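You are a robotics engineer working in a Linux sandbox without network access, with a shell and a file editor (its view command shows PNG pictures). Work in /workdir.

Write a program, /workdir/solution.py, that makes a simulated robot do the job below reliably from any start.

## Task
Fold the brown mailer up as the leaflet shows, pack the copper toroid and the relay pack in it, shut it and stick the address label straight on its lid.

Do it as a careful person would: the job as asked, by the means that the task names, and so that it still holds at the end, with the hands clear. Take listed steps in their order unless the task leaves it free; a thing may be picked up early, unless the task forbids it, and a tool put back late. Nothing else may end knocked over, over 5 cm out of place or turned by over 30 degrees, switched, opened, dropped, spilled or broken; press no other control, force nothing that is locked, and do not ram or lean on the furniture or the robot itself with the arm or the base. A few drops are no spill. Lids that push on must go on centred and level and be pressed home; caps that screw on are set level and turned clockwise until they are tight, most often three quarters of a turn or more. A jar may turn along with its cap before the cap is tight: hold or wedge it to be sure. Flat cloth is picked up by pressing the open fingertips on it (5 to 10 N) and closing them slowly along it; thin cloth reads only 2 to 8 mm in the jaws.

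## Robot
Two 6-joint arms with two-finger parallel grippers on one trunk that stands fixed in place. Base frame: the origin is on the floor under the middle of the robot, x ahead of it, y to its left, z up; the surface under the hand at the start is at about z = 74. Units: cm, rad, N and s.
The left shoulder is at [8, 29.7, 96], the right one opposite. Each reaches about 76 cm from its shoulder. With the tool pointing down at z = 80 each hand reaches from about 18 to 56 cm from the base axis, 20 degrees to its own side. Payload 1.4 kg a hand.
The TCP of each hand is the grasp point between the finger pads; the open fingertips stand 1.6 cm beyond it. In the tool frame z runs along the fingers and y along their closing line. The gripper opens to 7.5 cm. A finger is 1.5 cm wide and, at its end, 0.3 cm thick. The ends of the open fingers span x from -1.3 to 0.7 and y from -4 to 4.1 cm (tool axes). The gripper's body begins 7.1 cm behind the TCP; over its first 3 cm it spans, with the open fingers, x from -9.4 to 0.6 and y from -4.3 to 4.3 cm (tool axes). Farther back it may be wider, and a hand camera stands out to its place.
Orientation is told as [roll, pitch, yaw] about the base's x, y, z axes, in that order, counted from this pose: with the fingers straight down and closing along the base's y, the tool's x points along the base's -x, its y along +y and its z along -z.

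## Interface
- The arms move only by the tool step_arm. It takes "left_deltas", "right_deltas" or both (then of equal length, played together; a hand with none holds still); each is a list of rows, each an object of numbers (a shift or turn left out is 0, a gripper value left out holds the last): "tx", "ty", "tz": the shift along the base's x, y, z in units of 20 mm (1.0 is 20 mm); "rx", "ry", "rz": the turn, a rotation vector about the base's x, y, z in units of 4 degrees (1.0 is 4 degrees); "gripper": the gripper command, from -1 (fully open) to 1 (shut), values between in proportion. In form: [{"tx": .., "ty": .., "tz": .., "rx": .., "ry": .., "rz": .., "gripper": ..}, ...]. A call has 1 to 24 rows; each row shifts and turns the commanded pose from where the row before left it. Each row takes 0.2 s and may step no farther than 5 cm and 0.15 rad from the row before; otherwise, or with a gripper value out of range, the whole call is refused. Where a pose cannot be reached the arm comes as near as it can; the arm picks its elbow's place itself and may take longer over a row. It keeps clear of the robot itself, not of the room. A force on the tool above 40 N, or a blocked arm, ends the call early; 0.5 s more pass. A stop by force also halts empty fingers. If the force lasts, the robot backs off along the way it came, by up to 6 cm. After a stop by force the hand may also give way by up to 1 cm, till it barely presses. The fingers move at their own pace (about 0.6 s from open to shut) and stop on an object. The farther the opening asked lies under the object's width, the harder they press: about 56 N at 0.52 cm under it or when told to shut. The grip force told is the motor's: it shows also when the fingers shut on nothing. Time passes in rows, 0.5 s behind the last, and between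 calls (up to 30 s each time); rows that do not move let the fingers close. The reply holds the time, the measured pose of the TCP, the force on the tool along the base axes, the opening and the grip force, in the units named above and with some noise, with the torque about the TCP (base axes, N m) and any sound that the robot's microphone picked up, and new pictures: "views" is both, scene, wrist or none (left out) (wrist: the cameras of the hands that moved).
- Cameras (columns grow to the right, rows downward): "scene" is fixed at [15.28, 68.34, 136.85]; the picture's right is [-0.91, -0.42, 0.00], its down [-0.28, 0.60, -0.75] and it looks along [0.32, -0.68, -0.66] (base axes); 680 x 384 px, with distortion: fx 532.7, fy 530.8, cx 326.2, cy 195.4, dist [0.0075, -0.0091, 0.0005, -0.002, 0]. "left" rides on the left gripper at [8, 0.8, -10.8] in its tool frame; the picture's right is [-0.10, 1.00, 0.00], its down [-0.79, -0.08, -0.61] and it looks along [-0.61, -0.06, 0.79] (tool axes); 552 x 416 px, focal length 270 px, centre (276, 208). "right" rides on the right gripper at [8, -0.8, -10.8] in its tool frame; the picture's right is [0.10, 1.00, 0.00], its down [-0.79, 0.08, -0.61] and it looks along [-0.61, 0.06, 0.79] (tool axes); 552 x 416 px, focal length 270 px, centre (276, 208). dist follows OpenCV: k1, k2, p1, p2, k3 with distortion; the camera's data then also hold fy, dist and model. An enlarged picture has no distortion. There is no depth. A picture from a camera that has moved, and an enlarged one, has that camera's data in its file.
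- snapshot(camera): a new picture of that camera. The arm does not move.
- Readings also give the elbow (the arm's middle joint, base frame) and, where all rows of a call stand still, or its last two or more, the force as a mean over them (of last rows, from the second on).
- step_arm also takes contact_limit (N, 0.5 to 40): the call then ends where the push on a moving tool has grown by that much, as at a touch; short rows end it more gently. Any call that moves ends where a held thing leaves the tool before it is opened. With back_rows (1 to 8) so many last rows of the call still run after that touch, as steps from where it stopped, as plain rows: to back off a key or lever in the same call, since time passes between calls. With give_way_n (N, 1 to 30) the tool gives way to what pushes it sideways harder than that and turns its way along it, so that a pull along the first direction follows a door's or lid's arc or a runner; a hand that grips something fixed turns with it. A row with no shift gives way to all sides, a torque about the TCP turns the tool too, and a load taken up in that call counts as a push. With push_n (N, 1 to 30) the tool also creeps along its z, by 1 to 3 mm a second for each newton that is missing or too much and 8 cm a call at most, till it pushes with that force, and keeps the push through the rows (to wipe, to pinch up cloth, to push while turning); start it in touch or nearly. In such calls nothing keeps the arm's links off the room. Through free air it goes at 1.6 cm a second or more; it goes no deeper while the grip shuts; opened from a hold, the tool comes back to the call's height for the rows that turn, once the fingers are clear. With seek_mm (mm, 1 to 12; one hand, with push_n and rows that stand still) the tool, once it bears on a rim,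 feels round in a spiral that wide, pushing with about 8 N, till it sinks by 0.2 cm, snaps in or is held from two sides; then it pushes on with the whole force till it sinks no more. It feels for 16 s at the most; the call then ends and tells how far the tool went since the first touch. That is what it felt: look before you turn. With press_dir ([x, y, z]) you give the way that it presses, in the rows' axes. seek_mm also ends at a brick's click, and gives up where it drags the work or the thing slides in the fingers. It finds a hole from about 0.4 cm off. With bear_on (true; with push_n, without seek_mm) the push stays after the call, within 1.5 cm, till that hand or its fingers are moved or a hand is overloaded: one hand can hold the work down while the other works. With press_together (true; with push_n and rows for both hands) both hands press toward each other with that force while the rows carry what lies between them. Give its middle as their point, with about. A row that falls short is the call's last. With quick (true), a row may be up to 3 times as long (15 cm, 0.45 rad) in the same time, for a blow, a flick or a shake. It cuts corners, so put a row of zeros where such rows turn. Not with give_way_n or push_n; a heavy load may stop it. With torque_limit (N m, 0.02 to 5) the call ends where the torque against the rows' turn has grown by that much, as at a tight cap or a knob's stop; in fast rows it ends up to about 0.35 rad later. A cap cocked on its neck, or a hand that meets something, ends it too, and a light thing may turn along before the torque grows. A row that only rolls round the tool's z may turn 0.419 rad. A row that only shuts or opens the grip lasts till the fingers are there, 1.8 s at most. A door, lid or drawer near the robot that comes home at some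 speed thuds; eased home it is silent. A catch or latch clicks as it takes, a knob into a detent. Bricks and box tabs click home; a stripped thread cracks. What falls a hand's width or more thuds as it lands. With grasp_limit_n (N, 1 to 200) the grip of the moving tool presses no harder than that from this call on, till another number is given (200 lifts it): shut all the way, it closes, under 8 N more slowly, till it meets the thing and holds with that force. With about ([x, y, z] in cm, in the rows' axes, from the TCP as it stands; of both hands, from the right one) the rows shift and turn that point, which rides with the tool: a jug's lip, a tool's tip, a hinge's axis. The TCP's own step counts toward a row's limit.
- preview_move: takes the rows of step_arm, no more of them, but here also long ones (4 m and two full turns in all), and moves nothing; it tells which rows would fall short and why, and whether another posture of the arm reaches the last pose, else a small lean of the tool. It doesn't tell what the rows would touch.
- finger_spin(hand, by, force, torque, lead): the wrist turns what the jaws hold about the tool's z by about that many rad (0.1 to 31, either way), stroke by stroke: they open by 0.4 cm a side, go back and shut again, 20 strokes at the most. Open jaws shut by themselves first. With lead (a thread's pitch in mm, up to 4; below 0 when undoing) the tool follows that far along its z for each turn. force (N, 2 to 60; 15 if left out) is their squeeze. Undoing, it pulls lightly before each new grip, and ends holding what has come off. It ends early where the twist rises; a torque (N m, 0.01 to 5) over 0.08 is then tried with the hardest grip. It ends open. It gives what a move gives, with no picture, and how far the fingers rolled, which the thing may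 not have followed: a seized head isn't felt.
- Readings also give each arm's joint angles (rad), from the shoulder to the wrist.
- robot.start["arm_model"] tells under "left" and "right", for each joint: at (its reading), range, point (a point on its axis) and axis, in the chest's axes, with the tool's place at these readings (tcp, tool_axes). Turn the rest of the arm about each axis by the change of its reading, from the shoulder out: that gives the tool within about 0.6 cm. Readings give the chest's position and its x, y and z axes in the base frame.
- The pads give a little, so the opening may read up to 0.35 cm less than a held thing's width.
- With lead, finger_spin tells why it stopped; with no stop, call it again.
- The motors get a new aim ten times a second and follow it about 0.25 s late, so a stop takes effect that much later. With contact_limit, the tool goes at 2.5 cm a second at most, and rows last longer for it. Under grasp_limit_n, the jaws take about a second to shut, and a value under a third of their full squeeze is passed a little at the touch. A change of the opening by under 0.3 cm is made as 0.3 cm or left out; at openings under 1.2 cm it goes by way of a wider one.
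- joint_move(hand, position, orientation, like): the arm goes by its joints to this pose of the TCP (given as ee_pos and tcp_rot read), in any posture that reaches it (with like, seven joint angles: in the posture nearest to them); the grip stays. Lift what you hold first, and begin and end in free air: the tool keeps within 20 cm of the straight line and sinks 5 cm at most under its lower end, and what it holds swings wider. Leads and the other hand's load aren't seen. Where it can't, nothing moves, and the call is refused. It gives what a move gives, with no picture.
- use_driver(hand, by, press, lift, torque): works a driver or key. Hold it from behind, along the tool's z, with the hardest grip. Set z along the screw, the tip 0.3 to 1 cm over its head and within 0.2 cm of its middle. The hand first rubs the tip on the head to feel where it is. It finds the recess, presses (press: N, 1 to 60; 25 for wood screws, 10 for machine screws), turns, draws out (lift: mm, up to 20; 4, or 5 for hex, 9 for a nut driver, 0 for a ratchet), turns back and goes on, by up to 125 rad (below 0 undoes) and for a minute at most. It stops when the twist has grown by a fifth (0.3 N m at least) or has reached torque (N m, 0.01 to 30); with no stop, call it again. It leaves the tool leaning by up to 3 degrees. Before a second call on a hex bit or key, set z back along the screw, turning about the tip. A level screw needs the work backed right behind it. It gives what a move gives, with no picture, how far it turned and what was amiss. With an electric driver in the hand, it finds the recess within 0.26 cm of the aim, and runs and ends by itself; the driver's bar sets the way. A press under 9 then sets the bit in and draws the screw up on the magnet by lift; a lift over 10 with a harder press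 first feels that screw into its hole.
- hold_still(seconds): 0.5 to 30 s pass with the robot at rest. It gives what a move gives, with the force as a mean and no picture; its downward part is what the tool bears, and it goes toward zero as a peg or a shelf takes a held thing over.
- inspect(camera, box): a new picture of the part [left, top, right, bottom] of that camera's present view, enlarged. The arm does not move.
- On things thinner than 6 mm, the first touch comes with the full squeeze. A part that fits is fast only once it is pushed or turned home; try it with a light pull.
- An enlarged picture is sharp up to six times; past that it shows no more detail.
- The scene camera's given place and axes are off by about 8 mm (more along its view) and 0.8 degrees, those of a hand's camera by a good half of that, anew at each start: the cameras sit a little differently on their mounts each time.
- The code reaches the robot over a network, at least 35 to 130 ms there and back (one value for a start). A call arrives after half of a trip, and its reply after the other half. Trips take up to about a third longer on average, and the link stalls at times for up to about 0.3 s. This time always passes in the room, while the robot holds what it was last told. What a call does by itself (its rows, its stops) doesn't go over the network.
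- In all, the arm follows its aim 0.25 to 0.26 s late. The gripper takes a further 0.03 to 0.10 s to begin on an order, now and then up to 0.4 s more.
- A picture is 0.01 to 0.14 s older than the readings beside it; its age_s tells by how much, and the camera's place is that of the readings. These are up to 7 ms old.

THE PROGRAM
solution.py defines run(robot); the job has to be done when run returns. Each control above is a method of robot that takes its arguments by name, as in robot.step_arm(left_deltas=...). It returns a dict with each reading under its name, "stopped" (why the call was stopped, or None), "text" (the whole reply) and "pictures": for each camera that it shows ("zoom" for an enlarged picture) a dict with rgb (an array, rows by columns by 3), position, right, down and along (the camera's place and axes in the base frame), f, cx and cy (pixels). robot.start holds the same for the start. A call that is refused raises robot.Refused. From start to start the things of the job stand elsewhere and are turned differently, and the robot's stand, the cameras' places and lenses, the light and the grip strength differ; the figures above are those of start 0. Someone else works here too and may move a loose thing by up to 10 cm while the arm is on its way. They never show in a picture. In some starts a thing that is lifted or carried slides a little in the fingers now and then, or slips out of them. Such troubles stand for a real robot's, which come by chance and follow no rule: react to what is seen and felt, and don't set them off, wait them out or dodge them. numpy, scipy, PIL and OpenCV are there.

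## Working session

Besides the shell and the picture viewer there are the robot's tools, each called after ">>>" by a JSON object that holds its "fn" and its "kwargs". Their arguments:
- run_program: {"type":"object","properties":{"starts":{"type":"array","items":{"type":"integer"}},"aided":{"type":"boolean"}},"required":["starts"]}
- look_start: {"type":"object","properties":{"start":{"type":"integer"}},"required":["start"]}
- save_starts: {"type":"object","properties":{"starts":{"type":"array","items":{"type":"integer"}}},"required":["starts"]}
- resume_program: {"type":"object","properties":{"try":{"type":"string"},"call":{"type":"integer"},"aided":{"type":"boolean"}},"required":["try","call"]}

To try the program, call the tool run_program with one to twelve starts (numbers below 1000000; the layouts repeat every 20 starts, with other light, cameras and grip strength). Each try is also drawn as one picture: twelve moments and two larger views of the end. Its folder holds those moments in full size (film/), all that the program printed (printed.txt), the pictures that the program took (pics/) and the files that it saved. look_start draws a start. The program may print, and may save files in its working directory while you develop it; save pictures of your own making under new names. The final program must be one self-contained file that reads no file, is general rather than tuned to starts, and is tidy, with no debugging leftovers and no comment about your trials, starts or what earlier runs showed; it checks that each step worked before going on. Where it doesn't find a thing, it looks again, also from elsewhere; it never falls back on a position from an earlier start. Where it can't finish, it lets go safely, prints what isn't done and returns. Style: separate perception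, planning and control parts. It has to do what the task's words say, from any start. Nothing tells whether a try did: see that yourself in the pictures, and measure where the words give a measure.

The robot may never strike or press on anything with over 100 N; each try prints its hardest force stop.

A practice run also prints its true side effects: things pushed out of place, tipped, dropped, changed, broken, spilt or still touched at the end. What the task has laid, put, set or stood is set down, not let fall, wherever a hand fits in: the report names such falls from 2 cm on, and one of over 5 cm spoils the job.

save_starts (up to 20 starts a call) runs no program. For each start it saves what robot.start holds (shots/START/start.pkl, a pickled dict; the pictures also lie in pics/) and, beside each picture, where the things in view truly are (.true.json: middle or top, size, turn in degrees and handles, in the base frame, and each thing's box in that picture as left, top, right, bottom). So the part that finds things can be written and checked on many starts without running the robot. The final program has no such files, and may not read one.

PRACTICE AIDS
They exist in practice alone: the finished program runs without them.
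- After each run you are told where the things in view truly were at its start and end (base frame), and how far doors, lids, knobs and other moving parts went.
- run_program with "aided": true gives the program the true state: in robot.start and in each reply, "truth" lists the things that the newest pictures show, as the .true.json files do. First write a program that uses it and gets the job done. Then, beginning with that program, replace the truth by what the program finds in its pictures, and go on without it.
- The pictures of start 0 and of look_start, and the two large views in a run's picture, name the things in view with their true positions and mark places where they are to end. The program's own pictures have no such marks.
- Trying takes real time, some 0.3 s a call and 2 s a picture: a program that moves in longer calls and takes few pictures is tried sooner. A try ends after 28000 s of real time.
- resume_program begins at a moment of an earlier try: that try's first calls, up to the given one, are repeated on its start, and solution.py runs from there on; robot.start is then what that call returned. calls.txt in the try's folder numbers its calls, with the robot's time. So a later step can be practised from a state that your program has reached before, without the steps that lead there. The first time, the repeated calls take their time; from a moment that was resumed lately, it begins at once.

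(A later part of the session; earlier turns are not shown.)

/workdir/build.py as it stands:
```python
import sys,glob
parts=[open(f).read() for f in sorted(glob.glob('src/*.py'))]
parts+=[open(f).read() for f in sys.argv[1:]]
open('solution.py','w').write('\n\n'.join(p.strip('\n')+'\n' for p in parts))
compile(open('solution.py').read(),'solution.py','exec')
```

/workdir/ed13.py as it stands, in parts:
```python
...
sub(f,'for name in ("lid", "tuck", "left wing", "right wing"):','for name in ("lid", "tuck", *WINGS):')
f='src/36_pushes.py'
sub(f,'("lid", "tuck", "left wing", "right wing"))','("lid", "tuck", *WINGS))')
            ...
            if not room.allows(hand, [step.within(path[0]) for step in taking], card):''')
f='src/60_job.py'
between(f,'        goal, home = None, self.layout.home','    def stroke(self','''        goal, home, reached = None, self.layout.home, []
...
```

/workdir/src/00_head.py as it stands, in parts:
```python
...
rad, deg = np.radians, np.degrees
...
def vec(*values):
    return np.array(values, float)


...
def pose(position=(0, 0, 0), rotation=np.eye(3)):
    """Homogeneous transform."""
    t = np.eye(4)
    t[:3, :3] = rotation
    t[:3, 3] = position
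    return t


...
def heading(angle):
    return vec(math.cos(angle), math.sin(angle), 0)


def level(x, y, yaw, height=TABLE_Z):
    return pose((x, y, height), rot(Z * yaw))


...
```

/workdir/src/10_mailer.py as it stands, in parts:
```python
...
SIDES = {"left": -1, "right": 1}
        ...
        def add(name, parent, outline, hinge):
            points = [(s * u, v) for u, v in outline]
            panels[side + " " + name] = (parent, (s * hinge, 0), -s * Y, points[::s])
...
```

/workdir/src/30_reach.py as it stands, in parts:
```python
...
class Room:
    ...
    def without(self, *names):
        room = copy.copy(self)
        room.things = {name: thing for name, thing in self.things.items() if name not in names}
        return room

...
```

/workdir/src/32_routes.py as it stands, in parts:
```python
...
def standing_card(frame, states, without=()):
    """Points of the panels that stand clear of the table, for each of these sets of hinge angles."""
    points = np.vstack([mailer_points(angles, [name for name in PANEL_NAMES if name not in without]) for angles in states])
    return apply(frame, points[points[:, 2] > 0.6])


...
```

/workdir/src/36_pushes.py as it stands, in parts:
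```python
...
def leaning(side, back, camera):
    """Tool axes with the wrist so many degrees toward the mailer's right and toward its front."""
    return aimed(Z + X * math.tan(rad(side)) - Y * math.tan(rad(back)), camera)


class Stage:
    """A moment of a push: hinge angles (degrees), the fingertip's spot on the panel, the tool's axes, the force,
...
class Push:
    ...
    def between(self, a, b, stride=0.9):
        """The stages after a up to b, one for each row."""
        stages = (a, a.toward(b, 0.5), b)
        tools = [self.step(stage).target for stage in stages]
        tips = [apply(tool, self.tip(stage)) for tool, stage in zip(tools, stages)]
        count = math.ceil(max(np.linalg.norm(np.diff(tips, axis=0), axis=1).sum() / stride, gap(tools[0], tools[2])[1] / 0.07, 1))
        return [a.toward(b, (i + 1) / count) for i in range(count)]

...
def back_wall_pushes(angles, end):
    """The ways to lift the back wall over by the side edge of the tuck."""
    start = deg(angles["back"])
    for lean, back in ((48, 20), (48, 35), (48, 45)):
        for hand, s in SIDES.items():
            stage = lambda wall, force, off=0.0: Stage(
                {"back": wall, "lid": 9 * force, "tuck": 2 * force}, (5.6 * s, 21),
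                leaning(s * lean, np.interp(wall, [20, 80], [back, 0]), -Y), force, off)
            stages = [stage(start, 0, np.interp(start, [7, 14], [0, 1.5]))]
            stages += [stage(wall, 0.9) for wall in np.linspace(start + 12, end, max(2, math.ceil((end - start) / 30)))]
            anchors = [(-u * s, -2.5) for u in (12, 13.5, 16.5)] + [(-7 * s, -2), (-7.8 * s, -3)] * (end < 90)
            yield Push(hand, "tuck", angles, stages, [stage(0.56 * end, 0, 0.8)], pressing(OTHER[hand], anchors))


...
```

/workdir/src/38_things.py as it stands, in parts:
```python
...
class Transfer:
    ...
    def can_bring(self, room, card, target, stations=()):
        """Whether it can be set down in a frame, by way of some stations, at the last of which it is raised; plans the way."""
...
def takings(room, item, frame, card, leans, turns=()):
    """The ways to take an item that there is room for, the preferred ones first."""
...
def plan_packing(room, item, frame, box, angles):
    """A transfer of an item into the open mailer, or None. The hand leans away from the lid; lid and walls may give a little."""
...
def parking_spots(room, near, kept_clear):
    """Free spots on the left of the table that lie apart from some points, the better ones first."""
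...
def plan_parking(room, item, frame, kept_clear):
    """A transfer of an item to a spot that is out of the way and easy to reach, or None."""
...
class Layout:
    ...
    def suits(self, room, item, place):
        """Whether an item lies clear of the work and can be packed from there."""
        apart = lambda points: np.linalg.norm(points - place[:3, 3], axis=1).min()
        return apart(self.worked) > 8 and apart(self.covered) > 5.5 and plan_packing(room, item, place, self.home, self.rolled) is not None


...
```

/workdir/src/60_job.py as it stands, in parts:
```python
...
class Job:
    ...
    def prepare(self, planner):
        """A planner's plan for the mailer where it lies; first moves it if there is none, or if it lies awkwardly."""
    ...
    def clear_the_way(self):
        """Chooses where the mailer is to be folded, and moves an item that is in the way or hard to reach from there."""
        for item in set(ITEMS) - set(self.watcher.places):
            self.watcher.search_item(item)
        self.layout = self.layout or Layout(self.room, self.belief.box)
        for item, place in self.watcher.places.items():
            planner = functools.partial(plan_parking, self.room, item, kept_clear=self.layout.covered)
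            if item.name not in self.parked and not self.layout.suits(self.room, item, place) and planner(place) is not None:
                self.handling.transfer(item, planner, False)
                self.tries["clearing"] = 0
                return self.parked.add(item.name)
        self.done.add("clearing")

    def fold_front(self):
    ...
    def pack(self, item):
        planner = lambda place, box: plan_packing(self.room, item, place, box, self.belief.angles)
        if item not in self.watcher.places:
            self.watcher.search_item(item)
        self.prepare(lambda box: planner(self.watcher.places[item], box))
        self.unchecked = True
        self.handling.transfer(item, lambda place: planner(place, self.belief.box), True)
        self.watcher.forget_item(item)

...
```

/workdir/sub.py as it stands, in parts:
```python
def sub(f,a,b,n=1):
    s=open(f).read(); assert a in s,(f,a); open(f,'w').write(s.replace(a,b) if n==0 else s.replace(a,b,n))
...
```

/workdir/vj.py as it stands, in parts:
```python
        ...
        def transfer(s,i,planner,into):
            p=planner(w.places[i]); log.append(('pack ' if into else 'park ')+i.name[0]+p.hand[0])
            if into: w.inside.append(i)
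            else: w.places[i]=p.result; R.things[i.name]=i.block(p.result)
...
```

```bash
cd /workdir && cat src/38_things.py vj.py
```

```text
# ---------------------------------------------------------------- planning: moving the items and the label

FINGERTIP = vec(0, 0, TIP)


def glide(room, hand, start, end):
    """Tool poses up to the last of two, with the fingertips on a straight line and the wrist turning within its range."""
    (first, last), tips = room.postures(hand, [start, end]).q, [apply(tool, FINGERTIP) for tool in (start, end)]
    count = math.ceil(max(np.linalg.norm(tips[1] - tips[0]) / 1.8, np.abs(last - first).max() / 0.08, 1))
    return [placed(room.kinematics[hand].chain(first + share * (last - first))[0][:3, :3], tips[0] + share * (tips[1] - tips[0]),
                   FINGERTIP) for share in np.arange(1, count) / count] + [end]


class Transfer:
    """Takes an item by its sides and sets it down elsewhere. In its frames x points to the camera's side."""

    LOW, HIGH = 2.6, 7.8  # heights at which it passes over the other item, and over the mailer's walls
    PLAY = 0.6  # by which the fingers open to let go

    def __init__(self, hand, item, frame, turn, lean):
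        self.hand, self.item, self.turn = hand, item, level(0, 0, rad(turn), 0)
        self.width = 2 * item.half[int(turn % 180 == 0)]
        axes = aimed(Z + X * math.tan(rad(lean)), X)
        centred = placed(axes, np.zeros(3), (-0.15, 0, TIP - 0.6))
        self.grip = raised(centred, 0.2 - apply(centred, tip_corner(axes, -Z))[2])
        self.aim(frame)

    def aim(self, frame):
        self.taking = frame @ self.turn @ self.grip
        self.approach = self.taking @ pose(-7.5 * Z)

    def taken(self, tool):
        """Allows for where along the item the fingers have really shut."""
        along = self.grip[:3, :3] @ inv(self.taking)[:3, :3] @ (tool - self.taking)[:3, 3] * X
        self.grip = pose(along) @ self.grip

    def can_take(self, room, card):
        return room.allows(self.hand, [Step(tool, OPEN) for tool in (self.approach, blend(self.approach, self.taking, 0.5), self.taking)], card)

    def above(self, height):
        return self.target @ pose(height * Z) @ self.grip

    def can_bring(self, room, card, target, stations=()):
        """Whether it can be set down in a frame, by way of some stations, at the last of which it is raised; plans the way."""
        self.target, self.height = target, self.HIGH if stations else self.LOW
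        stroke = [Step(self.above(0) @ pose(-Z * back), self.width + self.PLAY) for back in (0, self.height + 1)]
        if not room.allows(self.hand, stroke, card):
            return False
        over = [pose(station - target[:3, 3]) @ self.above(0) for station in stations]
        corners = [raised(tool, self.LOW) for tool in [self.taking] + over] + [raised(tool, self.height) for tool in over[-1:]]
        corners.append(self.above(self.height))
        self.way = corners[:1] + [tool for a, b in zip(corners, corners[1:]) for tool in glide(room, self.hand, a, b)]
        hull = np.vstack([apply(tool @ inv(self.turn @ self.grip), self.item.hull) for tool in self.way])
        if min(thing.distance(hull).min() for thing in room.things.values()) < 0.4:
            return False
        centres, radii = (postures := room.postures(self.hand, self.way, self.width)).centres, postures.radii
        if len(card) and min(cKDTree(card).query(hull)[0].min() + 0.7, (cKDTree(card).query(centres)[0] - radii).min()) < 1.6:
            return False
        return room.allows(self.hand, [Step(tool, self.width) for tool in self.way + [self.above(self.height / 2)]], card)

    @property
    def result(self):
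        """The item's pose afterwards."""
        frame = self.target @ inv(self.turn)
        return level(*frame[:2, 3], 0 if self.item.round else yaw_of(frame))


def takings(room, item, frame, card, leans, turns=()):
    """The ways to take an item that there is room for, the preferred ones first."""
    for hand in HANDS:
        toward = room.kinematics[hand].points[0] - frame[:3, 3]
        facing = lambda turn: abs(wrap(yaw_of(frame) + rad(turn) - math.atan2(toward[1], toward[0])))
        for group in ([range(0, 360, 30)] if item.round else [(0, 180), turns]):
            for lean in leans:
                ways = (Transfer(hand, item, frame, turn, lean) for turn in sorted(group, key=facing)[:5])
                yield from (way for way in ways if way.can_take(room, card))


PACKED_AT = {RELAY: -2.8, TOROID: 3.8}


def plan_packing(room, item, frame, box, angles):
    """A transfer of an item into the open mailer, or None. The hand leans away from the lid; lid and walls may give a little."""
    card = standing_card(box, [{**angles, "front": rad(83), "back": rad(85), "lid": min(angles["lid"], 0) - rad(3)}])
    room, lean = room.without(item.name), rad(12)
    for way in takings(room, item, frame, card, (14, 24, 33)):
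        side = SIDES[way.hand]
        target = box @ pose((PACKED_AT[item], 1.0, CARD + way.width / 2 * math.sin(lean)), rot(X * lean) @ rot(Z * math.pi * (side < 0)))
        for stations in ([(17.5, -1.5)], [(23, 2), (17.5, -1.5)]):
            if way.can_bring(room, card, target, [apply(box, vec(u * side, v, CARD)) for u, v in stations]):
                return way
    return None


def parking_spots(room, near, kept_clear):
    """Free spots on the left of the table that lie apart from some points, the better ones first."""
    spots = np.array([(x, y, TABLE_Z) for x in np.arange(max(room.things["table"].edge + 6, 26), 53, 3) for y in np.arange(24, 47, 2.75)])
    spots = spots[np.min([thing.distance(spots) for thing in room.things.values()], 0) > 6.5]
    apart = cKDTree(kept_clear).query(spots)[0]
    cost = -3 * np.minimum(apart, 12) + 0.1 * np.linalg.norm(spots - near, axis=1) + 0.3 * np.linalg.norm(spots[:, :2] - [36, 36], axis=1)
    return spots[np.argsort(cost)]


def plan_parking(room, item, frame, kept_clear):
    """A transfer of an item to a spot that is out of the way and easy to reach, or None."""
    room, card = room.without(item.name), np.zeros((0, 3))
    spots = parking_spots(room, frame[:3, 3], kept_clear)[:8]
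    for way in itertools.islice(takings(room, item, frame, card, (8, 20, 32, 42, 52), (90, 270)), 12):
        for spot in spots:
            for bearing in (180, 150, 210, 120, 240) if way.width < 5 else (110, 250, 90, 270):
                if way.can_bring(room, card, level(*spot[:2], rad(bearing))):
                    return way
    return None


class Layout:
    """The best frame for folding the flat blank, and the points that it covers there and on its way."""

    def __init__(self, room, box):
        room, flat = room.without(RELAY.name, TOROID.name), dict.fromkeys(HINGES, 0.0)
        walled = {**flat, **{name: rad(88) for name in HINGES if name in ("front", "back") or name.endswith("ear")}}
        self.rolled = {**walled, **{name: rad(90) for side in SIDES for name in family(side + " outer")}}
        rolling = lambda frame, side: fitting(room, frame, roll_pushes(side, walled), walled)
        homes = (best_frame(room, BEST_PLACE, walled, lambda frame: test(rolling(frame, side) for side in SIDES)) for test in (all, any))
        self.home = next((home for home in homes if home is not None), BEST_PLACE)
        first = best_frame(room, self.home, flat, lambda frame: fitting(room, frame, front_wall_raisings(HANDS, flat), flat))
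        path = plan_slide(room, box, self.home if first is None else first, flat)
        self.worked, passed = (np.vstack([apply(frame, BLANK[::3]) for frame in frames]) for frames in ([self.home, path[-1]], path))
        self.covered = np.vstack([self.worked, passed])

    def suits(self, room, item, place):
        """Whether an item lies clear of the work and can be packed from there."""
        apart = lambda points: np.linalg.norm(points - place[:3, 3], axis=1).min()
        return apart(self.worked) > 8 and apart(self.covered) > 5.5 and plan_packing(room, item, place, self.home, self.rolled) is not None


LABEL_PLACE = pose((1.2, 0.15, HEIGHT + CARD))  # on the shut lid
FLAP = 1.73  # the width of the label's free strip


def flap_bent(angle):
    return turn_about((FLAP - LABEL_HALF[1]) * Y, -angle * X)


class Peel:
    """Pinches the label in the middle of its free edge and twists it off its backing. Poses are in the label's frame."""

    hand, TEST_LIFT = "right", 1.3

    def __init__(self, camera, slant, pitch):
        self.pitch, self.twists = rad(pitch), []
        bite = np.interp(pitch, [35, 65], [0.95, 1.3])
        self.flat = placed(rot(Z * rad(slant)) @ aimed(-Y, camera * X), (bite - LABEL_HALF[1]) * Y, FINGERTIP)
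        self.grip, self.opening = self.closing(0), 2 * FLAP * math.sin(self.pitch) + 1.2
        self.astride = self.closing(self.pitch * 0.9)
        self.approach = self.astride @ pose(-3.2 * Z)
        self.viewing = raised(self.astride @ pose(-6.3 * Z), 1.2)
        self.lifting = [pose((0, -back, up)) @ self.grip for back, up in ((0.2, 2.5), (0.6, 4), (1, 5.5), (1.5, 7))]

    def closing(self, angle):
        """The pose in which the lower finger has the strip's edge, while the strip has still to rise by an angle."""
        return flap_bent(self.pitch) @ pose(FLAP * (1 - math.cos(angle)) * Y) @ self.flat

    def twisted(self, degrees):
        return turn_about(apply(self.grip, FINGERTIP), Y * rad(degrees)) @ self.grip

    def can_take(self, room, label):
        """Whether the hand has room at the feeder; chooses the twists that it has room for."""
        allows = lambda tools, width: room.allows(self.hand, [Step(label @ tool, width) for tool in tools], None)
        if not allows([self.viewing, self.approach, self.astride], self.opening) or not allows([self.grip, self.lifting[-1]], 0):
            return False
        self.twists = [twist for twist in (17, -17, 23, -23, 28, -28) if allows([self.twisted(twist)], 0)]
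        return any(abs(twist) > 20 for twist in self.twists)


def peels():
    """The ways to take the label, the preferred ones first."""
    kinds = sorted(itertools.product((25, 35, 45, 55, 65), (0, 22, -22)), key=lambda kind: kind[0] + 0.6 * abs(kind[1]))
    return (Peel(camera, slant, pitch) for pitch, slant in kinds for camera in (1, -1))


class Laying:
    """Sets the far edge of the held label on the lid and lowers the rest; the other hand presses it on while the
    fingers let go. Poses are in the frame of the label's place."""

    def __init__(self, peel, pitch):
        self.hand, self.pitch, self.hold = peel.hand, pitch, None
        self.held_as(peel.flat)

    def held_as(self, flat):
        """Plans for this pose of the tool on the flat label."""
        self.flat = flat
        self.lowering = [turn_about(LABEL_HALF[1] * Y, -slope * X) @ flap_bent(self.pitch - slope) @ flat for slope in np.linspace(self.pitch, 0, 7)]
        self.hovering, last = raised(self.lowering[0], 1.4), self.lowering[-1]
        self.leaving = [pose((0, -back, 0.35 + 0.3 * back)) @ last for back in np.arange(0, 3.4, 0.3)] + [pose((0, -3.8, 3.5)) @ last]

    def fits(self, room, box, angles, play=rad(6)):
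        """Whether both hands have room at the lid, also if the label has turned in the fingers; chooses the pose of the
        one that presses the label on."""
        stroke = [Step(LABEL_PLACE @ level(0, 0, turn, 0) @ tool, 1.0)
                  for tool in (raised(self.hovering, 4), self.lowering[-1], self.leaving[-1]) for turn in (-play, play)]
        if not room.allows(self.hand, [step.within(box) for step in stroke], None):
            return False
        holder = OTHER[self.hand]
        spot = apply(LABEL_PLACE, vec(2.3 * SIDES[holder], 1.2, 0))[:2]
        hold = choose_hold(room, holder, box, lid_presses(holder, box, spot, 13), stroke, [angles])
        self.hold = hold or self.hold
        return hold is not None


def layings(peel):
    return (Laying(peel, max(rad(22), peel.pitch - rad(22)) + rad(more)) for more in (0, 7, 14))
# virtual job: planning only.  usage: vj.py try[:call] ...
exec(open('an33.py').read())
import re
def virtual(tr,n=None):
    fresh=n is None
    if n is None: n=int(re.search(r'TASK clearing call (\d+)',open('runs/%s/out.txt'%tr).read())[1])
    st,R,B,places=state(tr,n); log=[]; t0=time.time()
    class W:
        def __init__(s): s.places=places; s.label=st['label']; s.locked=set(st['locked']); s.inside=[]
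        def observe(s,h=()): pass
        def forget_item(s,i): s.places.pop(i,None); R.things.pop(i.name,None)
        def contents(s): return s.inside
        def find_label_again(s): pass
        def label_on_lid(s): return 1
        def search_item(s,i): raise Trouble('search')
    w=W(); A=lambda n,a:B.expect(n,a,1)
    class Bn:
        def release(s,*a): pass
        def back_off(s): raise SystemError
        def slide(s,p): B.put(p.path[-1],.1,.1); log.append('SW'[p.leans is p.WALL_LEANS]+'%s'%F(B.box).round().astype(int))
        def carry(s,p): B.put(p.path[-1],.1,.1); log.append('C%s'%F(B.box).round().astype(int))
        def pinch(s,p,a): A('front',22); log.append('pinch')
        def fold_over(s,p): A('front',80); log.append('fold')
        def tilt_base(s,p): A('back',64 if p.end>120 else 50); log.append('tilt%s%d/%d/%d'%(p.hand[0],p.end,p.tilt,deg(np.arccos(-p.grip.tool[2,2]))))
        def push(s,p,d=0):
            if 'ear' in p.panel: A(p.panel,90)
            else: A('back',40 if p.stages[-1].angles['back']==85 else 64 if deg(B.angles['back'])<58 else 83)
            log.append(''.join(x[0] for x in p.panel.split()))
        def swing(s,p,d): A(p.panel,55 if p.panel=='tuck' else 88); log.append(''.join(x[0] for x in p.panel.split()))
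        def roll(s,p):
            for part in ("outer","top","inner","front ear","back ear"): A(f"{p.hand} {part}",89.5); w.locked.add(f"{p.hand} {part}")
            A('front',88); A('back',88); log.append('roll')
        def shut(s,p):
            for n in ('lid','tuck'): A(n,90)
            log.append('shut')
    class H:
        def transfer(s,i,planner,into):
            p=planner(w.places[i]); log.append(('pack ' if into else 'park ')+i.name[0]+p.hand[0])
            if into: w.inside.append(i)
            else: w.places[i]=p.result; R.things[i.name]=i.block(p.result)
        def drag(s,i,planner):
            p=planner(w.places[i]); log.append('drag '+i.name[0]+p.hand[0]+str(F(p.result).round())); w.places[i]=p.result; R.things[i.name]=i.block(p.result)
        def peel(s,p): log.append('peel'+p.hand[0])
        def hover(s,p): return 1
        def lay(s,*a): pass
        def smooth(s,*a): pass
    j=Job.__new__(Job); j.belief,j.room,j.watcher,j.bench,j.handling=B,R,w,Bn(),H()
    j.unchecked=False; j.misses=0; j.front_was=-90; j.laying=None; j.__dict__.update(st['job']); j.layout=None
    if fresh: j.done-={'clearing'}
    else: j.layout=Layout.__new__(Layout); j.layout.__dict__.update(st['layout']); j.tries.clear()
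    R.caution=0; log.append(str(F(B.box).round()))
    try:
        while (t:=j.next_task()) is not None:
            t1=time.time(); j.tries[t[0]]+=1; j.moving=[]; t[1]()
            if time.time()-t1>20: log.append('(%.0fs)'%(time.time()-t1))
            if j.tries[t[0]]>8: raise Trouble('loop')
        log.append('DONE')
    except Trouble as e: log.append('!! %s: %s'%(t[0],e))
    print(tr,'L%d'%(int(tr.split('start')[1])%20),' '.join(log).replace('  ',' ').replace('[ ','['),'%.0fs'%(time.time()-t0),flush=True)
if __name__=='__main__':
  for a in sys.argv[1:]:
    virtual(*[int(x) if x.isdigit() else x for x in a.split(':')])
```

```bash
cd /workdir && cat > ed14.py <<'EOF'
from sub import *
sub('src/36_pushes.py','''    for lean, back in ((48, 20), (48, 35), (48, 45)):
        for hand, s in SIDES.items():
            stage = lambda wall, force, off=0.0: Stage(
                {"back": wall, "lid": 9 * force, "tuck": 2 * force}, (5.6 * s, 21),
                leaning(s * lean, np.interp(wall, [20, 80], [back, 0]), -Y), force, off)''','''    for lean, back, turn in ((48, 20, 0), (48, 35, 0), (48, 28, 25), (48, 35, 25), (48, 42, 0), (40, 28, 0)):
        for hand, s in SIDES.items():
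            stage = lambda wall, force, off=0.0: Stage(
                {"back": wall, "lid": 9 * force, "tuck": 2 * force}, (5.6 * s, 21),
                leaning(s * lean, np.interp(wall, [20, 80], [back, 0]), heading(rad(s * turn - 90))), force, off)''')
sub('src/36_pushes.py','''            anchors = [(-u * s, -2.5) for u in (12, 13.5, 16.5)] + [(-7 * s, -2), (-7.8 * s, -3)] * (end < 90)
''','''            anchors = [(-u * s, v) for u, v in ((12, -2.5), (13.5, -2.5), (16.5, -2.5), (13.5, 1), (16.5, 2))]
            anchors += [(-7 * s, -2), (-7.8 * s, -3)] * (end < 90)
''')
between('src/38_things.py','def plan_parking(','class Layout:','''def plan_parking(room, item, frame, layout, card):
    """A transfer of an item to a spot that is out of the way and from which it can be packed, or None."""
    room = room.without(item.name)
    spots = parking_spots(room, frame[:3, 3], layout.covered)[:12]
    for way in itertools.islice(takings(room, item, frame, card, (8, 20, 32, 42, 52), (90, 270)), 12):
        for spot in spots:
            for bearing in (180, 150, 210, 120, 240) if way.width < 5 else (110, 250, 90, 270):
                if way.can_bring(room, card, level(*spot[:2], rad(bearing))) and layout.can_surely_pack(room, item, way.result):
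                    return way
    return None


''')
sub('src/38_things.py','''        self.covered = np.vstack([self.worked, passed])

''','''        self.covered, self.verdicts = np.vstack([self.worked, passed]), {}

    def can_pack(self, room, item, place):
        return plan_packing(room, item, place, self.home, self.rolled) is not None

    def can_surely_pack(self, room, item, place):
        """Whether an item can be packed from a place, also if it comes to lie a little off."""
        key = item.name, *np.round(place[:2].ravel(), 1)
        if key not in self.verdicts:
            misses = [pose(vec(0, 0.8 * way, 0)) @ place @ level(0, 0, rad(turn), 0) for way, turn in ((0, 0), (1, 6), (1, -6), (-1, 0))]
            self.verdicts[key] = all(self.can_pack(room, item, missed) for missed in misses)
        return self.verdicts[key]

''')
sub('src/38_things.py','''apart(self.covered) > 5.5 and plan_packing(room, item, place, self.home, self.rolled) is not None''','''apart(self.covered) > 5.5 and self.can_pack(room, item, place)''')
sub('src/60_job.py','''            planner = functools.partial(plan_parking, self.room, item, kept_clear=self.layout.covered)
            if item.name not in self.parked and not self.layout.suits(self.room, item, place) and planner(place) is not None:
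                self.handling.transfer(item, planner, False)
                self.tries["clearing"] = 0
                return self.parked.add(item.name)
        self.done.add("clearing")
''','''            if item.name not in self.parked and not self.layout.suits(self.room, item, place) and self.park(item):
                self.tries["clearing"] = 0
                return self.parked.add(item.name)
        self.done.add("clearing")

    def park(self, item):
        """Moves an item to a better spot; tells whether there was a way."""
        card = standing_card(self.belief.box, [self.belief.angles])
        planner = functools.partial(plan_parking, self.room, item, layout=self.layout, card=card)
        if planner(self.watcher.places[item]) is None:
            return False
        self.handling.transfer(item, planner, False)
        return True
''')
sub('src/60_job.py','''        self.prepare(lambda box: planner(self.watcher.places[item], box))
        self.unchecked = True''','''        place = self.watcher.places[item]
        if planner(place, self.belief.box) is None and not self.layout.can_pack(self.room, item, place) and self.park(item):
            return
        self.prepare(lambda box: planner(self.watcher.places[item], box))
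        self.unchecked = True''')
sub('vj.py',"j.layout.__dict__.update(st['layout']);","j.layout.verdicts={}; j.layout.__dict__.update(st['layout']);")
EOF
python3 ed14.py && cat exp/p2.py && python3 build.py exp/live.py exp/p2.py && grep -n "def standing_card" -A14 src/*.py | head -30 && (python3 vj.py 135_start120 > v1.txt 2>&1 &  python3 vj.py 135_start127:591 135_start127 > v2.txt 2>&1; wait; cat v1.txt v2.txt)
```

```text
PEEK|={'pressed','left','rolled','pinched','curled','tilted','under','handed'}
Job.MOST_TRIES=5
src/32_routes.py:97:def standing_card(frame, states, without=()):
src/32_routes.py-98-    """Points of the panels that stand clear of the table, for each of these sets of hinge angles."""
src/32_routes.py-99-    points = np.vstack([mailer_points(angles, [name for name in PANEL_NAMES if name not in without]) for angles in states])
src/32_routes.py-100-    return apply(frame, points[points[:, 2] > 0.6])
src/32_routes.py-101-
src/32_routes.py-102-
src/32_routes.py-103-def choose_hold(room, hand, frame, holds, stroke, states):
src/32_routes.py-104-    """The first of these holds that leaves room for the other hand's stroke and for the panels it moves, or None."""
src/32_routes.py-105-    tools, touched = np.array([hold.tool for hold in holds]), holds[0].touched
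src/32_routes.py-106-    tilt = max(state.get("tilt", 0) for state in states) * isinstance(holds[0], FrontGrip)
src/32_routes.py-107-    states = [{**state, "tilt": 0.0} for state in states] if tilt else states
src/32_routes.py-108-    postures = room.postures(hand, frame @ np.stack([tools, [hold.approach for hold in holds]], 1), holds[0].width)
src/32_routes.py-109-    fit = room.leeway(hand, postures, standing_card(frame, [states[0], states[-1]], touched)).min(1) > 0.6
src/32_routes.py-110-    fit &= room.leeway(hand, room.postures(hand, frame @ tools), standing_card(frame, states, touched)) > 0.6
src/32_routes.py-111-    fit &= room.leeway(hand, room.postures(hand, frame @ tilted(tilt) @ tools)) > 0.6
135_start120 L0 [30.  10. -117.] park rl (34s) park cl S[32  12 -127] pinch fold C[28  3 -92] tiltl132/56/48 S[36  9 -101] l C[38 18 -92] rbe lbe lfe C[38  9 -88] rfe roll C[38 21 -96] roll pack rl pack cl C[38  3 -92] rw lw t shut peelr DONE 90s
135_start127 L7 [38.  6. -88.] park rl pack rl pack cl C[38  3 -92] rw lw t shut peelr DONE 3s
135_start127 L7 [38. -14. 34.] park rl park cl S[38  5 -41] pinch fold C[36  6 -92] tiltr132/56/57 l rbe lbe lfe C[38  3 -92] rfe roll roll pack rl pack cl rw lw t shut peelr DONE 25s
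```

```bash
cd /workdir && cat src/55_things.py; cat exp/live.py
```

```text
# ---------------------------------------------------------------- control: the items and the label


class Handling:
    """Moves the items, and brings the label from its feeder to the lid."""

    ITEM_GRIP = 20  # N

    def __init__(self, bench):
        self.bench, self.rig, self.watcher = bench, bench.rig, bench.watcher
        self.belief, self.room, self.arms = bench.belief, bench.room, bench.arms

    def reach_item(self, item, planner):
        """Brings a hand over an item, wherever it is by then; returns the plan for its transfer."""
        for _ in range(4):
            planned = self.watcher.places[item]
            plan = planner(planned)
            if plan is None:
                raise Trouble(f"no room to move the {item.name}")
            self.rig.travel({plan.hand: OPEN}, **{plan.hand: plan.approach, OTHER[plan.hand]: rest_pose(OTHER[plan.hand])})
            self.rig.settle(plan.hand, within=0.25, tries=2)
            if not self.watcher.sight_item(item, plan.hand):
                self.watcher.search_item(item)
                continue
            frame = min((self.watcher.places[item] @ level(0, 0, turn, 0) for turn in (0, math.pi)), key=lambda f: gap(f, planned)[1])
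            if gap(frame, planned)[0] < 1.5 and gap(frame, planned)[1] < rad(12):
                plan.aim(frame)
                if self.room.body_leeway(plan.hand, self.room.commanded(plan.hand, [Step(plan.taking, OPEN)])).min() > 0.4:
                    return plan
        raise Trouble(f"the {item.name} did not stay where it was seen")

    def holds(self, plan):
        return self.arms[plan.hand].opening > min(plan.width, 4.2) - 1.2

    def transfer(self, item, planner, into_box):
        """Picks an item up and sets it down as a planner tells."""
        plan = self.reach_item(item, planner)
        hand = plan.hand
        self.rig.go(speed=1.6, **{hand: plan.taking @ pose(-2.8 * Z)})
        self.rig.settle(hand, within=0.25, tries=2)
        self.rig.go(speed=0.8, **{hand: raised(plan.taking, 0.1)})
        if (self.arms[hand].tool - plan.taking)[2, 3] > 1.1:
            raise Trouble(f"a finger came down on the {item.name}")
        self.rig.settle(hand, within=0.15, tries=3)
        self.rig.grip(hand, 0, self.ITEM_GRIP)
        plan.taken(self.arms[hand].tool)
        self.bench.note("taken", hand)
        try:
            if abs(self.arms[hand].opening - plan.width) > 0.8:
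                raise Trouble(f"the fingers missed the {item.name}")
            self.carry(plan, [raised(plan.taking, 1)] + plan.way)
            if into_box:
                self.aim_at_box(plan)
            self.carry(plan, [plan.above(plan.height)] * 2)
            self.rig.settle(hand, within=0.15, tries=2)
            self.carry(plan, [plan.above(z) for z in np.r_[np.arange(plan.height - 1.2, 1.5, -1.2), 1.2, 0.9]])
            self.rig.settle(hand, within=0.2, tries=2)
            self.carry(plan, [plan.above(z) for z in (0.5, 0.2, -0.1)])
        except Trouble:
            self.put_down(plan)
            self.watcher.forget_item(item)
            raise
        self.bench.note("set down", hand)
        self.let_item_go(plan, plan.above(0))
        self.watcher.note_item(item, plan.result)

    def aim_at_box(self, plan):
        """From over the mailer, corrects where the item is to go; takes it back the way it came if the mailer is gone."""
        box = self.belief.box
        try:
            self.watcher.look(plan.hand)
        except Trouble:
            self.carry(plan, plan.way[::-1])
            raise
        plan.target = self.belief.box @ inv(box) @ plan.target

    def carry(self, plan, tools):
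        self.rig.play({plan.hand: [Step(tool) for tool in tools]})
        if not self.holds(plan):
            raise Trouble(f"the {plan.item.name} slipped from the fingers")

    def put_down(self, plan):
        """Ends a transfer early: lowers what the hand still holds until it rests, and lets go."""
        tool = self.arms[plan.hand].goal
        if self.holds(plan):
            lowest = raised(tool, plan.taking[2, 3] - tool[2, 3])
            with contextlib.suppress(Trouble):
                self.rig.play({plan.hand: self.rig.line(tool, lowest, 1)}, contact_limit=12)
        self.let_item_go(plan, self.arms[plan.hand].goal)

    def let_item_go(self, plan, tool):
        self.rig.grip(plan.hand, min(plan.width + plan.PLAY, OPEN))
        self.rig.play({plan.hand: [Step(tool @ pose(-Z * back)) for back in np.r_[0.4, np.arange(1, plan.height + 2, 1.5)]]})

    def peel(self, plan):
        """Takes the label off its feeder."""
        hand = plan.hand
        self.rig.travel({hand: plan.opening}, **{hand: self.watcher.label @ plan.viewing})
        self.rig.settle(hand, within=0.2, tries=2)
        self.belief.hand_moved(hand)
        label = self.watcher.sight_label(hand, self.watcher.label, "range")
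        if label is None or gap(label, self.watcher.label)[0] > 4:
            raise Trouble("the label is not where it was")
        self.rig.go(speed=1.2, **{hand: label @ plan.approach})
        self.rig.settle(hand, within=0.15, tries=3)
        try:
            self.rig.go(speed=0.6, **{hand: label @ plan.astride})
            self.rig.settle(hand, within=0.22, tries=2)
            self.bench.play(label, **{hand: [Step(plan.closing(plan.pitch / 2), max(1.5, plan.opening / 2))] * 3 + [Step(plan.grip, 0)] * 5})
            self.bench.note("pinched", hand, label=label)
            if not any(self.twists_off(plan, label, twist) for twist in plan.twists):
                raise Trouble("the label did not come off its backing")
        except Trouble:
            self.bench.play(label, **{hand: [Step(plan.astride @ pose(-back * Z), plan.opening) for back in (0, 0, 0, 0.5, 1, 2, 3.5, 5)]})
            raise
        self.bench.play(label, **{hand: [Step(tool) for tool in plan.lifting]})

    def twists_off(self, plan, label, twist):
        """Twists the pinched label; returns whether it can then be lifted."""
        hand, lifted = plan.hand, raised(plan.grip, plan.TEST_LIFT)
        self.bench.play(label, **{hand: [Step(plan.twisted(twist * share)) for share in (0, 0.25, 0.5, 0.7, 0.85, 1, 1)]})
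        self.bench.note("twisted", hand, label=label)
        self.bench.play(label, **{hand: [Step(blend(plan.twisted(twist), lifted, share)) for share in (0.25, 0.5, 0.75, 1)]})
        self.bench.note("tested", hand, label=label)
        return self.bench.tip(hand, label)[2] > apply(lifted, FINGERTIP)[2] - 0.45

    def hover(self, plan):
        """Holds the label over the lid and turns it straight; returns whether the other hand's camera shows it there."""
        hand, holder = plan.hand, OTHER[plan.hand]
        self.rig.travel({hand: 0}, **{hand: self.belief.box @ LABEL_PLACE @ raised(plan.hovering, 4), holder: self.watcher.over_lid(holder)})
        self.watcher.look(holder)
        for _ in range(3):
            self.rig.go(speed=1, **{hand: self.belief.box @ LABEL_PLACE @ plan.hovering})
            self.rig.settle(hand, within=0.2, tries=2)
            held = self.arms[hand].tool @ inv(plan.flat)
            seen = self.watcher.sight_label(holder, held, "pitch", least=0.35)
            if seen is None:
                return False
            turn = yaw_of(inv(held) @ seen)
            self.bench.note("hovering", hand, turn=deg(turn))
            plan.held_as(turn_about(apply(plan.flat, FINGERTIP), -turn * Z) @ plan.flat)
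            if abs(turn) < rad(1.5):
                break
        return True

    def lay(self, plan):
        """Lays the label that a hand holds on the lid, and draws that hand out while the other presses it on."""
        hand, holder, frame = plan.hand, OTHER[plan.hand], self.belief.box @ LABEL_PLACE
        self.rig.go(speed=0.5, **{hand: frame @ raised(plan.hovering, -0.4)})
        self.rig.settle(hand)
        self.bench.play(frame, **{hand: [Step(raised(plan.lowering[0], z)) for z in (0.7, 0.35)] + [Step(tool) for tool in plan.lowering]})
        self.bench.note("laid", hand)
        for _ in range(3):
            with contextlib.suppress(Trouble):
                plan.fits(self.room, self.belief.box, self.belief.angles, 0)
                self.rig.travel({holder: 0}, **{holder: self.belief.box @ plan.hold.approach})
                self.rig.settle(holder, within=0.2, tries=2)
                self.bench.take_down(holder, plan.hold)
                break
        self.bench.play(frame, **{hand: [Step(plan.lowering[-1], 0.5)] + [Step(plan.leaving[0], 1.0)] * 3 + [Step(tool, 1.0) for tool in plan.leaving]})
        self.bench.note("left", hand)
        self.bench.release(holder)
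        self.belief.nudged(0.4, 2)

    def smooth(self, label):
        """Presses the label on at its corners and sides."""
        box = self.belief.box
        for hand, side in SIDES.items():
            spots = [apply(inv(box) @ label, vec(side * u, v, 0))[:2] for u, v in ((0.9, -1.9), (3.2, -1.9), (3.2, 1.8), (0.9, 0.6))]
            for index, (_, hold) in enumerate(filter(None, [lid_press(self.room, box, spot, 9, [hand]) for spot in spots])):
                self.rig.travel({hand: 0}, **{hand: box @ hold.approach, **({} if index else {OTHER[hand]: rest_pose(OTHER[hand])})})
                self.bench.play(box, **{hand: hold.taking() + hold.leaving()})
import pickle,time,os,traceback
np.set_printoptions(precision=2,suppress=True,linewidth=200)
AL=lambda n:n.replace(' wall top',' top').replace(' lid wing',' wing').replace(' wall','').replace(' flap','')
AB=lambda n:''.join(w[0] for w in n.replace('wing','g').split()) if ' ' in n else n
FR=lambda f:None if f is None else np.r_[f[:2,3],deg(yaw_of(f))].round(1)
T0=time.time()
import builtins
def print(*a,**k):
    with open("out.txt","a") as f: builtins.print(*a,file=f)
class Spy:
    def __init__(s,robot,n=0): s.r=robot; s.n=n; s.start=robot.start; s.Refused=robot.Refused; s.truth={}; s.fresh={}; s.t=0; s.eat(robot.start)
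    def eat(s,r):
        s.fresh.update({t['name'].replace('brown mailer ',''):t for t in (r.get('truth') or [])}); s.truth.update(s.fresh); s.t=r.get('time',s.t)
    def __getattr__(s,name):
        def f(**k):
            s.n+=1; r=getattr(s.r,name)(**k)
            if name not in('snapshot','inspect'): s.fresh={}
            s.eat(r)
            if 'left_ee_pos' in r and name!='snapshot':
                open('log.txt','a').write('%d %.1f %s '%(s.n,r['time'],''.join(h[0]+str(len(k[h+'_deltas'])) for h in HANDS if h+'_deltas' in k) or name)+' | '.join('%s w%.2f f%s'%(r[h+'_ee_pos'],r[h+'_grip_width'],r[h+'_wrist_force']) for h in HANDS)+'\n')
            for l in r['text'].split('\n'):
                if name not in('inspect','snapshot') and l.strip() and not l.startswith(('time','left_','right_','chest','truth','picture','stops so far','left joints','right joints')): print('   [%d] %s'%(s.n,l[:110]))
            return r
        return f
def overlay(belief,p,name,polys=()):
    im=cv2.cvtColor(p.rgb,cv2.COLOR_RGB2BGR).copy(); poses=Model(belief.box,belief.angles).poses
    for c in [apply(t,c[3]) for t,c in zip(poses,PANELS.values())]+list(polys):
        cv2.polylines(im,[np.clip(p.project(c)*16,-1e5,1e5).astype('i4')],True,(0,255,0),1,cv2.LINE_AA,4)
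    cv2.imwrite(name+'.jpg',im)
def compare(w,tag):
    fr=w.rig.robot.fresh; T={AL(n):t['now'] for n,t in fr.items() if 'now' in t}; m=fr.get('brown mailer'); A=w.belief.angles; b=FR(w.belief.box)
    s='  %s[%d] box %s'%(tag,w.rig.robot.n,b)
    if m: s+=' err %s%s'%(np.r_[b[:2]-m['centre'][:2],(b[2]-m['yaw']+180)%360-180].round(1),' TILT %s'%m['tilt'] if m['tilt'] else '')
    if T: s+=' '+' '.join('%s=%d/%d%s'%(AB(n),T[n],deg(A[n]),'!!'*int(abs(T[n]-deg(A[n]))>5)) for n in HINGES if n in T and (abs(T[n]-deg(A[n]))>2.5 or (tag=='obs' and abs(T[n])>3 and n not in w.locked)))
    else: s+=' '+' '.join('%s=%d'%(AB(n),deg(A[n])) for n in HINGES if tag=='obs' and abs(A[n])>.05 and n not in w.locked)
    print(s,flush=True)
def keep(w,pics,before,tag,**more):
    n=w.rig.robot.n
    pickle.dump(dict(pics=[{k:v for k,v in p.__dict__.items() if k not in('smooth','warmth','colours')} for p in pics],mean=before.mean,cov=before.cov,truth=dict(w.rig.robot.fresh),**more),open('k%03d_%s.pkl'%(n,tag),'wb'))
    for p in pics: overlay(w.belief,p,'s%03d_%s_%s'%(n,tag,p.source))
def hook(cls,name):
    def deco(f):
        old=getattr(cls,name); setattr(cls,name,lambda s,*a,**k:f(old,s,*a,**k))
    return deco
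PICS=[]; PEEK=set()
@hook(Rig,'picture')
def _(old,s,*a):
    p=old(s,*a); PICS.append(p); return p
@hook(Watcher,'look')
def _(old,s,*hands):
    PICS.clear(); b=s.belief.copy()
    try: old(s,*hands)
    finally: compare(s,'look'); keep(s,PICS,b,'look')
@hook(Watcher,'observe')
def _(old,s,hinges=()):
    PICS.clear(); b=s.belief.copy(); old(s,hinges); compare(s,'obs'); keep(s,PICS,b,'obs',hinges=hinges,locked=set(s.locked))
@hook(Watcher,'survey')
def _(old,s):
    PICS.clear()
    try: old(s)
    finally: keep(s,PICS,s.belief,'survey')
    compare(s,'survey'); print('   edge',s.table.edge,'side',s.table.side,'label',FR(s.label),[(i.name,FR(f)) for i,f in s.places.items()])
@hook(Watcher,'sight_item')
def _(old,s,item,hand):
    PICS.clear(); r=old(s,item,hand); t=s.rig.robot.fresh.get(item.name,{}); print('  item',item.name,r,FR(s.places[item]),t.get('centre'),t.get('yaw')); keep(s,PICS,s.belief,'item'); return r
@hook(Watcher,'contents')
def _(old,s):
    PICS.clear(); r=old(s); fr=s.rig.robot.fresh; print('  contents',[i.name for i in r],[(apply(inv(s.belief.box),fr[i.name]['centre']),fr[i.name]['tilt']) for i in ITEMS if i.name in fr]); keep(s,PICS,s.belief,'contents'); return r
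@hook(Watcher,'sight_label')
def _(old,s,hand,frame,*a,**k):
    PICS.clear(); r=old(s,hand,frame,*a,**k); t=s.rig.robot.fresh.get('address label',{})
    print('  label',hand,None if r is None else np.r_[r[:3,3],deg(yaw_of(r))],t.get('centre'),t.get('yaw'),t.get('tilt')); keep(s,PICS,s.belief,'label',frame=frame)
    for p in PICS: overlay(s.belief,p,'s%03d_label_%s'%(s.rig.robot.n,p.source),[apply(frame if r is None else r,LABEL_HALF*np.array([[1,1,0],[1,-1,0],[-1,-1,0],[-1,1,0]]))])
    return r
def snap(w,tag):
    p=w.close_up('scene',apply(w.belief.box,np.array([(u,v,z) for u in(-16,16) for v in(-9,12) for z in(0,12)])))
    if p is not None: cv2.imwrite('s%03d_%s.jpg'%(w.rig.robot.n,tag.replace(' ','_')),p.rgb[...,::-1])
    return ' '.join('%s=%d'%(AB(AL(n)),t['now']) for n,t in w.rig.robot.fresh.items() if 'now' in t and abs(t['now'])>3 and AL(n) not in w.locked)
BOTH=set()
def note(s,tag,hand,**v):
    if tag in BOTH:
        PICS.clear(); ps=[s.rig.picture(h) for h in HANDS]; keep(s.watcher,ps,s.belief,tag,hand=hand)
    a=s.arms[hand]; B=inv(s.belief.box); r=s.rig.reply
    print('     %s[%d] %s tip %s w %.2f f %s'%(tag,s.rig.robot.n,hand[0],apply(B@a.tool,FINGERTIP).round(1),a.opening,r[hand+'_wrist_force']),' '.join('%s %s'%(k,np.round(x,1)) for k,x in v.items() if k!='label'),snap(s.watcher,tag) if tag in PEEK else '',flush=True)
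Bench.note=note
@hook(Bench,'back_off')
def _(old,s):
    print('     trouble:',snap(s.watcher,'trouble'),[l.name for l in traceback.extract_tb(__import__('sys').exc_info()[2])][1:]); old(s)
@hook(Job,'move')
def _(old,s,goal):
    print('  move',FR(s.belief.box),'->',FR(goal)); old(s,goal)
def save(job,name):
    rig,w=job.rig,job.watcher
    pickle.dump(dict(n=rig.robot.n,start={k:v for k,v in rig.robot.start.items()},mean=job.belief.mean,cov=job.belief.cov,reply={k:v for k,v in rig.reply.items() if k!='pictures'},
      arms={h:{k:v for k,v in a.__dict__.items() if k not in('belief','kinematics')} for h,a in rig.arms.items()},table=w.table.__dict__,places={i.name:f for i,f in w.places.items()},label=w.label,locked=w.locked,
      job={k:v for k,v in job.__dict__.items() if k not in('rig','belief','room','watcher','bench','handling','peel','laying','layout')},layout=job.layout and job.layout.__dict__),open(name,'wb'))
def restore(robot,path):
    st=pickle.load(open(path,'rb')); spy=Spy(robot,st['n']); spy.start=st['start']; job=Job(spy); w=job.watcher
    job.belief.mean,job.belief.cov=st['mean'],st['cov']; job.rig.reply=st['reply']; job.__dict__.update(st['job'])
    if st.get('layout'): job.layout=Layout.__new__(Layout); job.layout.__dict__.update(st['layout'])
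    for h,a in job.rig.arms.items(): a.__dict__.update(st['arms'][h])
    tb=Table.__new__(Table); tb.__dict__.update(st['table']); tb.__dict__.setdefault('side',min(-58,st['label'][1,3]-24)); job.room.things['table']=tb; w.note_label(st['label']); w.locked=st['locked']
    for i in ITEMS:
        if i.name in st['places']: w.note_item(i,st['places'][i.name])
    return job
CMD={h:[] for h in HANDS}
@hook(Arm,'row')
def _(old,s,*a,**k):
    r=old(s,*a,**k); CMD[s.hand].append((s.command,s.width)); return r
@hook(Rig,'send')
def _(old,s,rows,**k):
    try: return old(s,rows,**k)
    finally:
        for h,c in CMD.items():
            if c:
                P=s.room.postures(h,[x[0] for x in c],[x[1] for x in c]); lee=(s.room.BEAM.distance(P.centres)-P.radii).min(-1)
                if lee.min()<1.5 or 'out of reach' in s.reply['text']:
                    pickle.dump((s.robot.n,h,c[:],lee,[l for l in s.reply['text'].split('\n') if 'out of reach' in l]),open('beam.pkl','ab'))
            c.clear()
STOP=[]; CAP=[2400]
@hook(Job,'next_task')
def _(old,s):
    t=old(s); save(s,'cp%03d.pkl'%s.rig.robot.n); print('TASK',t and t[0],'call',s.rig.robot.n,'t %.0f'%s.rig.robot.t,'real %.0f cpu %.0f'%(time.time()-T0,time.process_time()),flush=True)
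    return None if t and (t[0] in STOP or time.time()-T0>CAP[0]) else t
real_run=run
FROM=[None]
def run(robot):
    try:
        if robot.start['time']>1: resume(robot,*FROM)
        else: real_run(Spy(robot))
    except Exception: print('CRASH',traceback.format_exc()[-1500:])
def resume(robot,tr,n,retry=True):
    job=restore(robot,'/workdir/runs/%s/cp%03d.pkl'%(tr,n))
    try: job.work(); print('DONE')
    except Trouble as t: print('Not done:',t); job.bench.back_off()
    job.rig.travel(**{h:rest_pose(h) for h in HANDS})
```

```bash
cd /workdir && sed -i 's/CAP=\[2400\]/CAP=[3000]/' exp/live.py && sed -i "s/job.layout=Layout.__new__(Layout); job.layout.__dict__.update/job.layout=Layout.__new__(Layout); job.layout.verdicts={}; job.layout.__dict__.update/" exp/live.py && python3 build.py exp/live.py exp/p2.py
```

```text
(no output)
```

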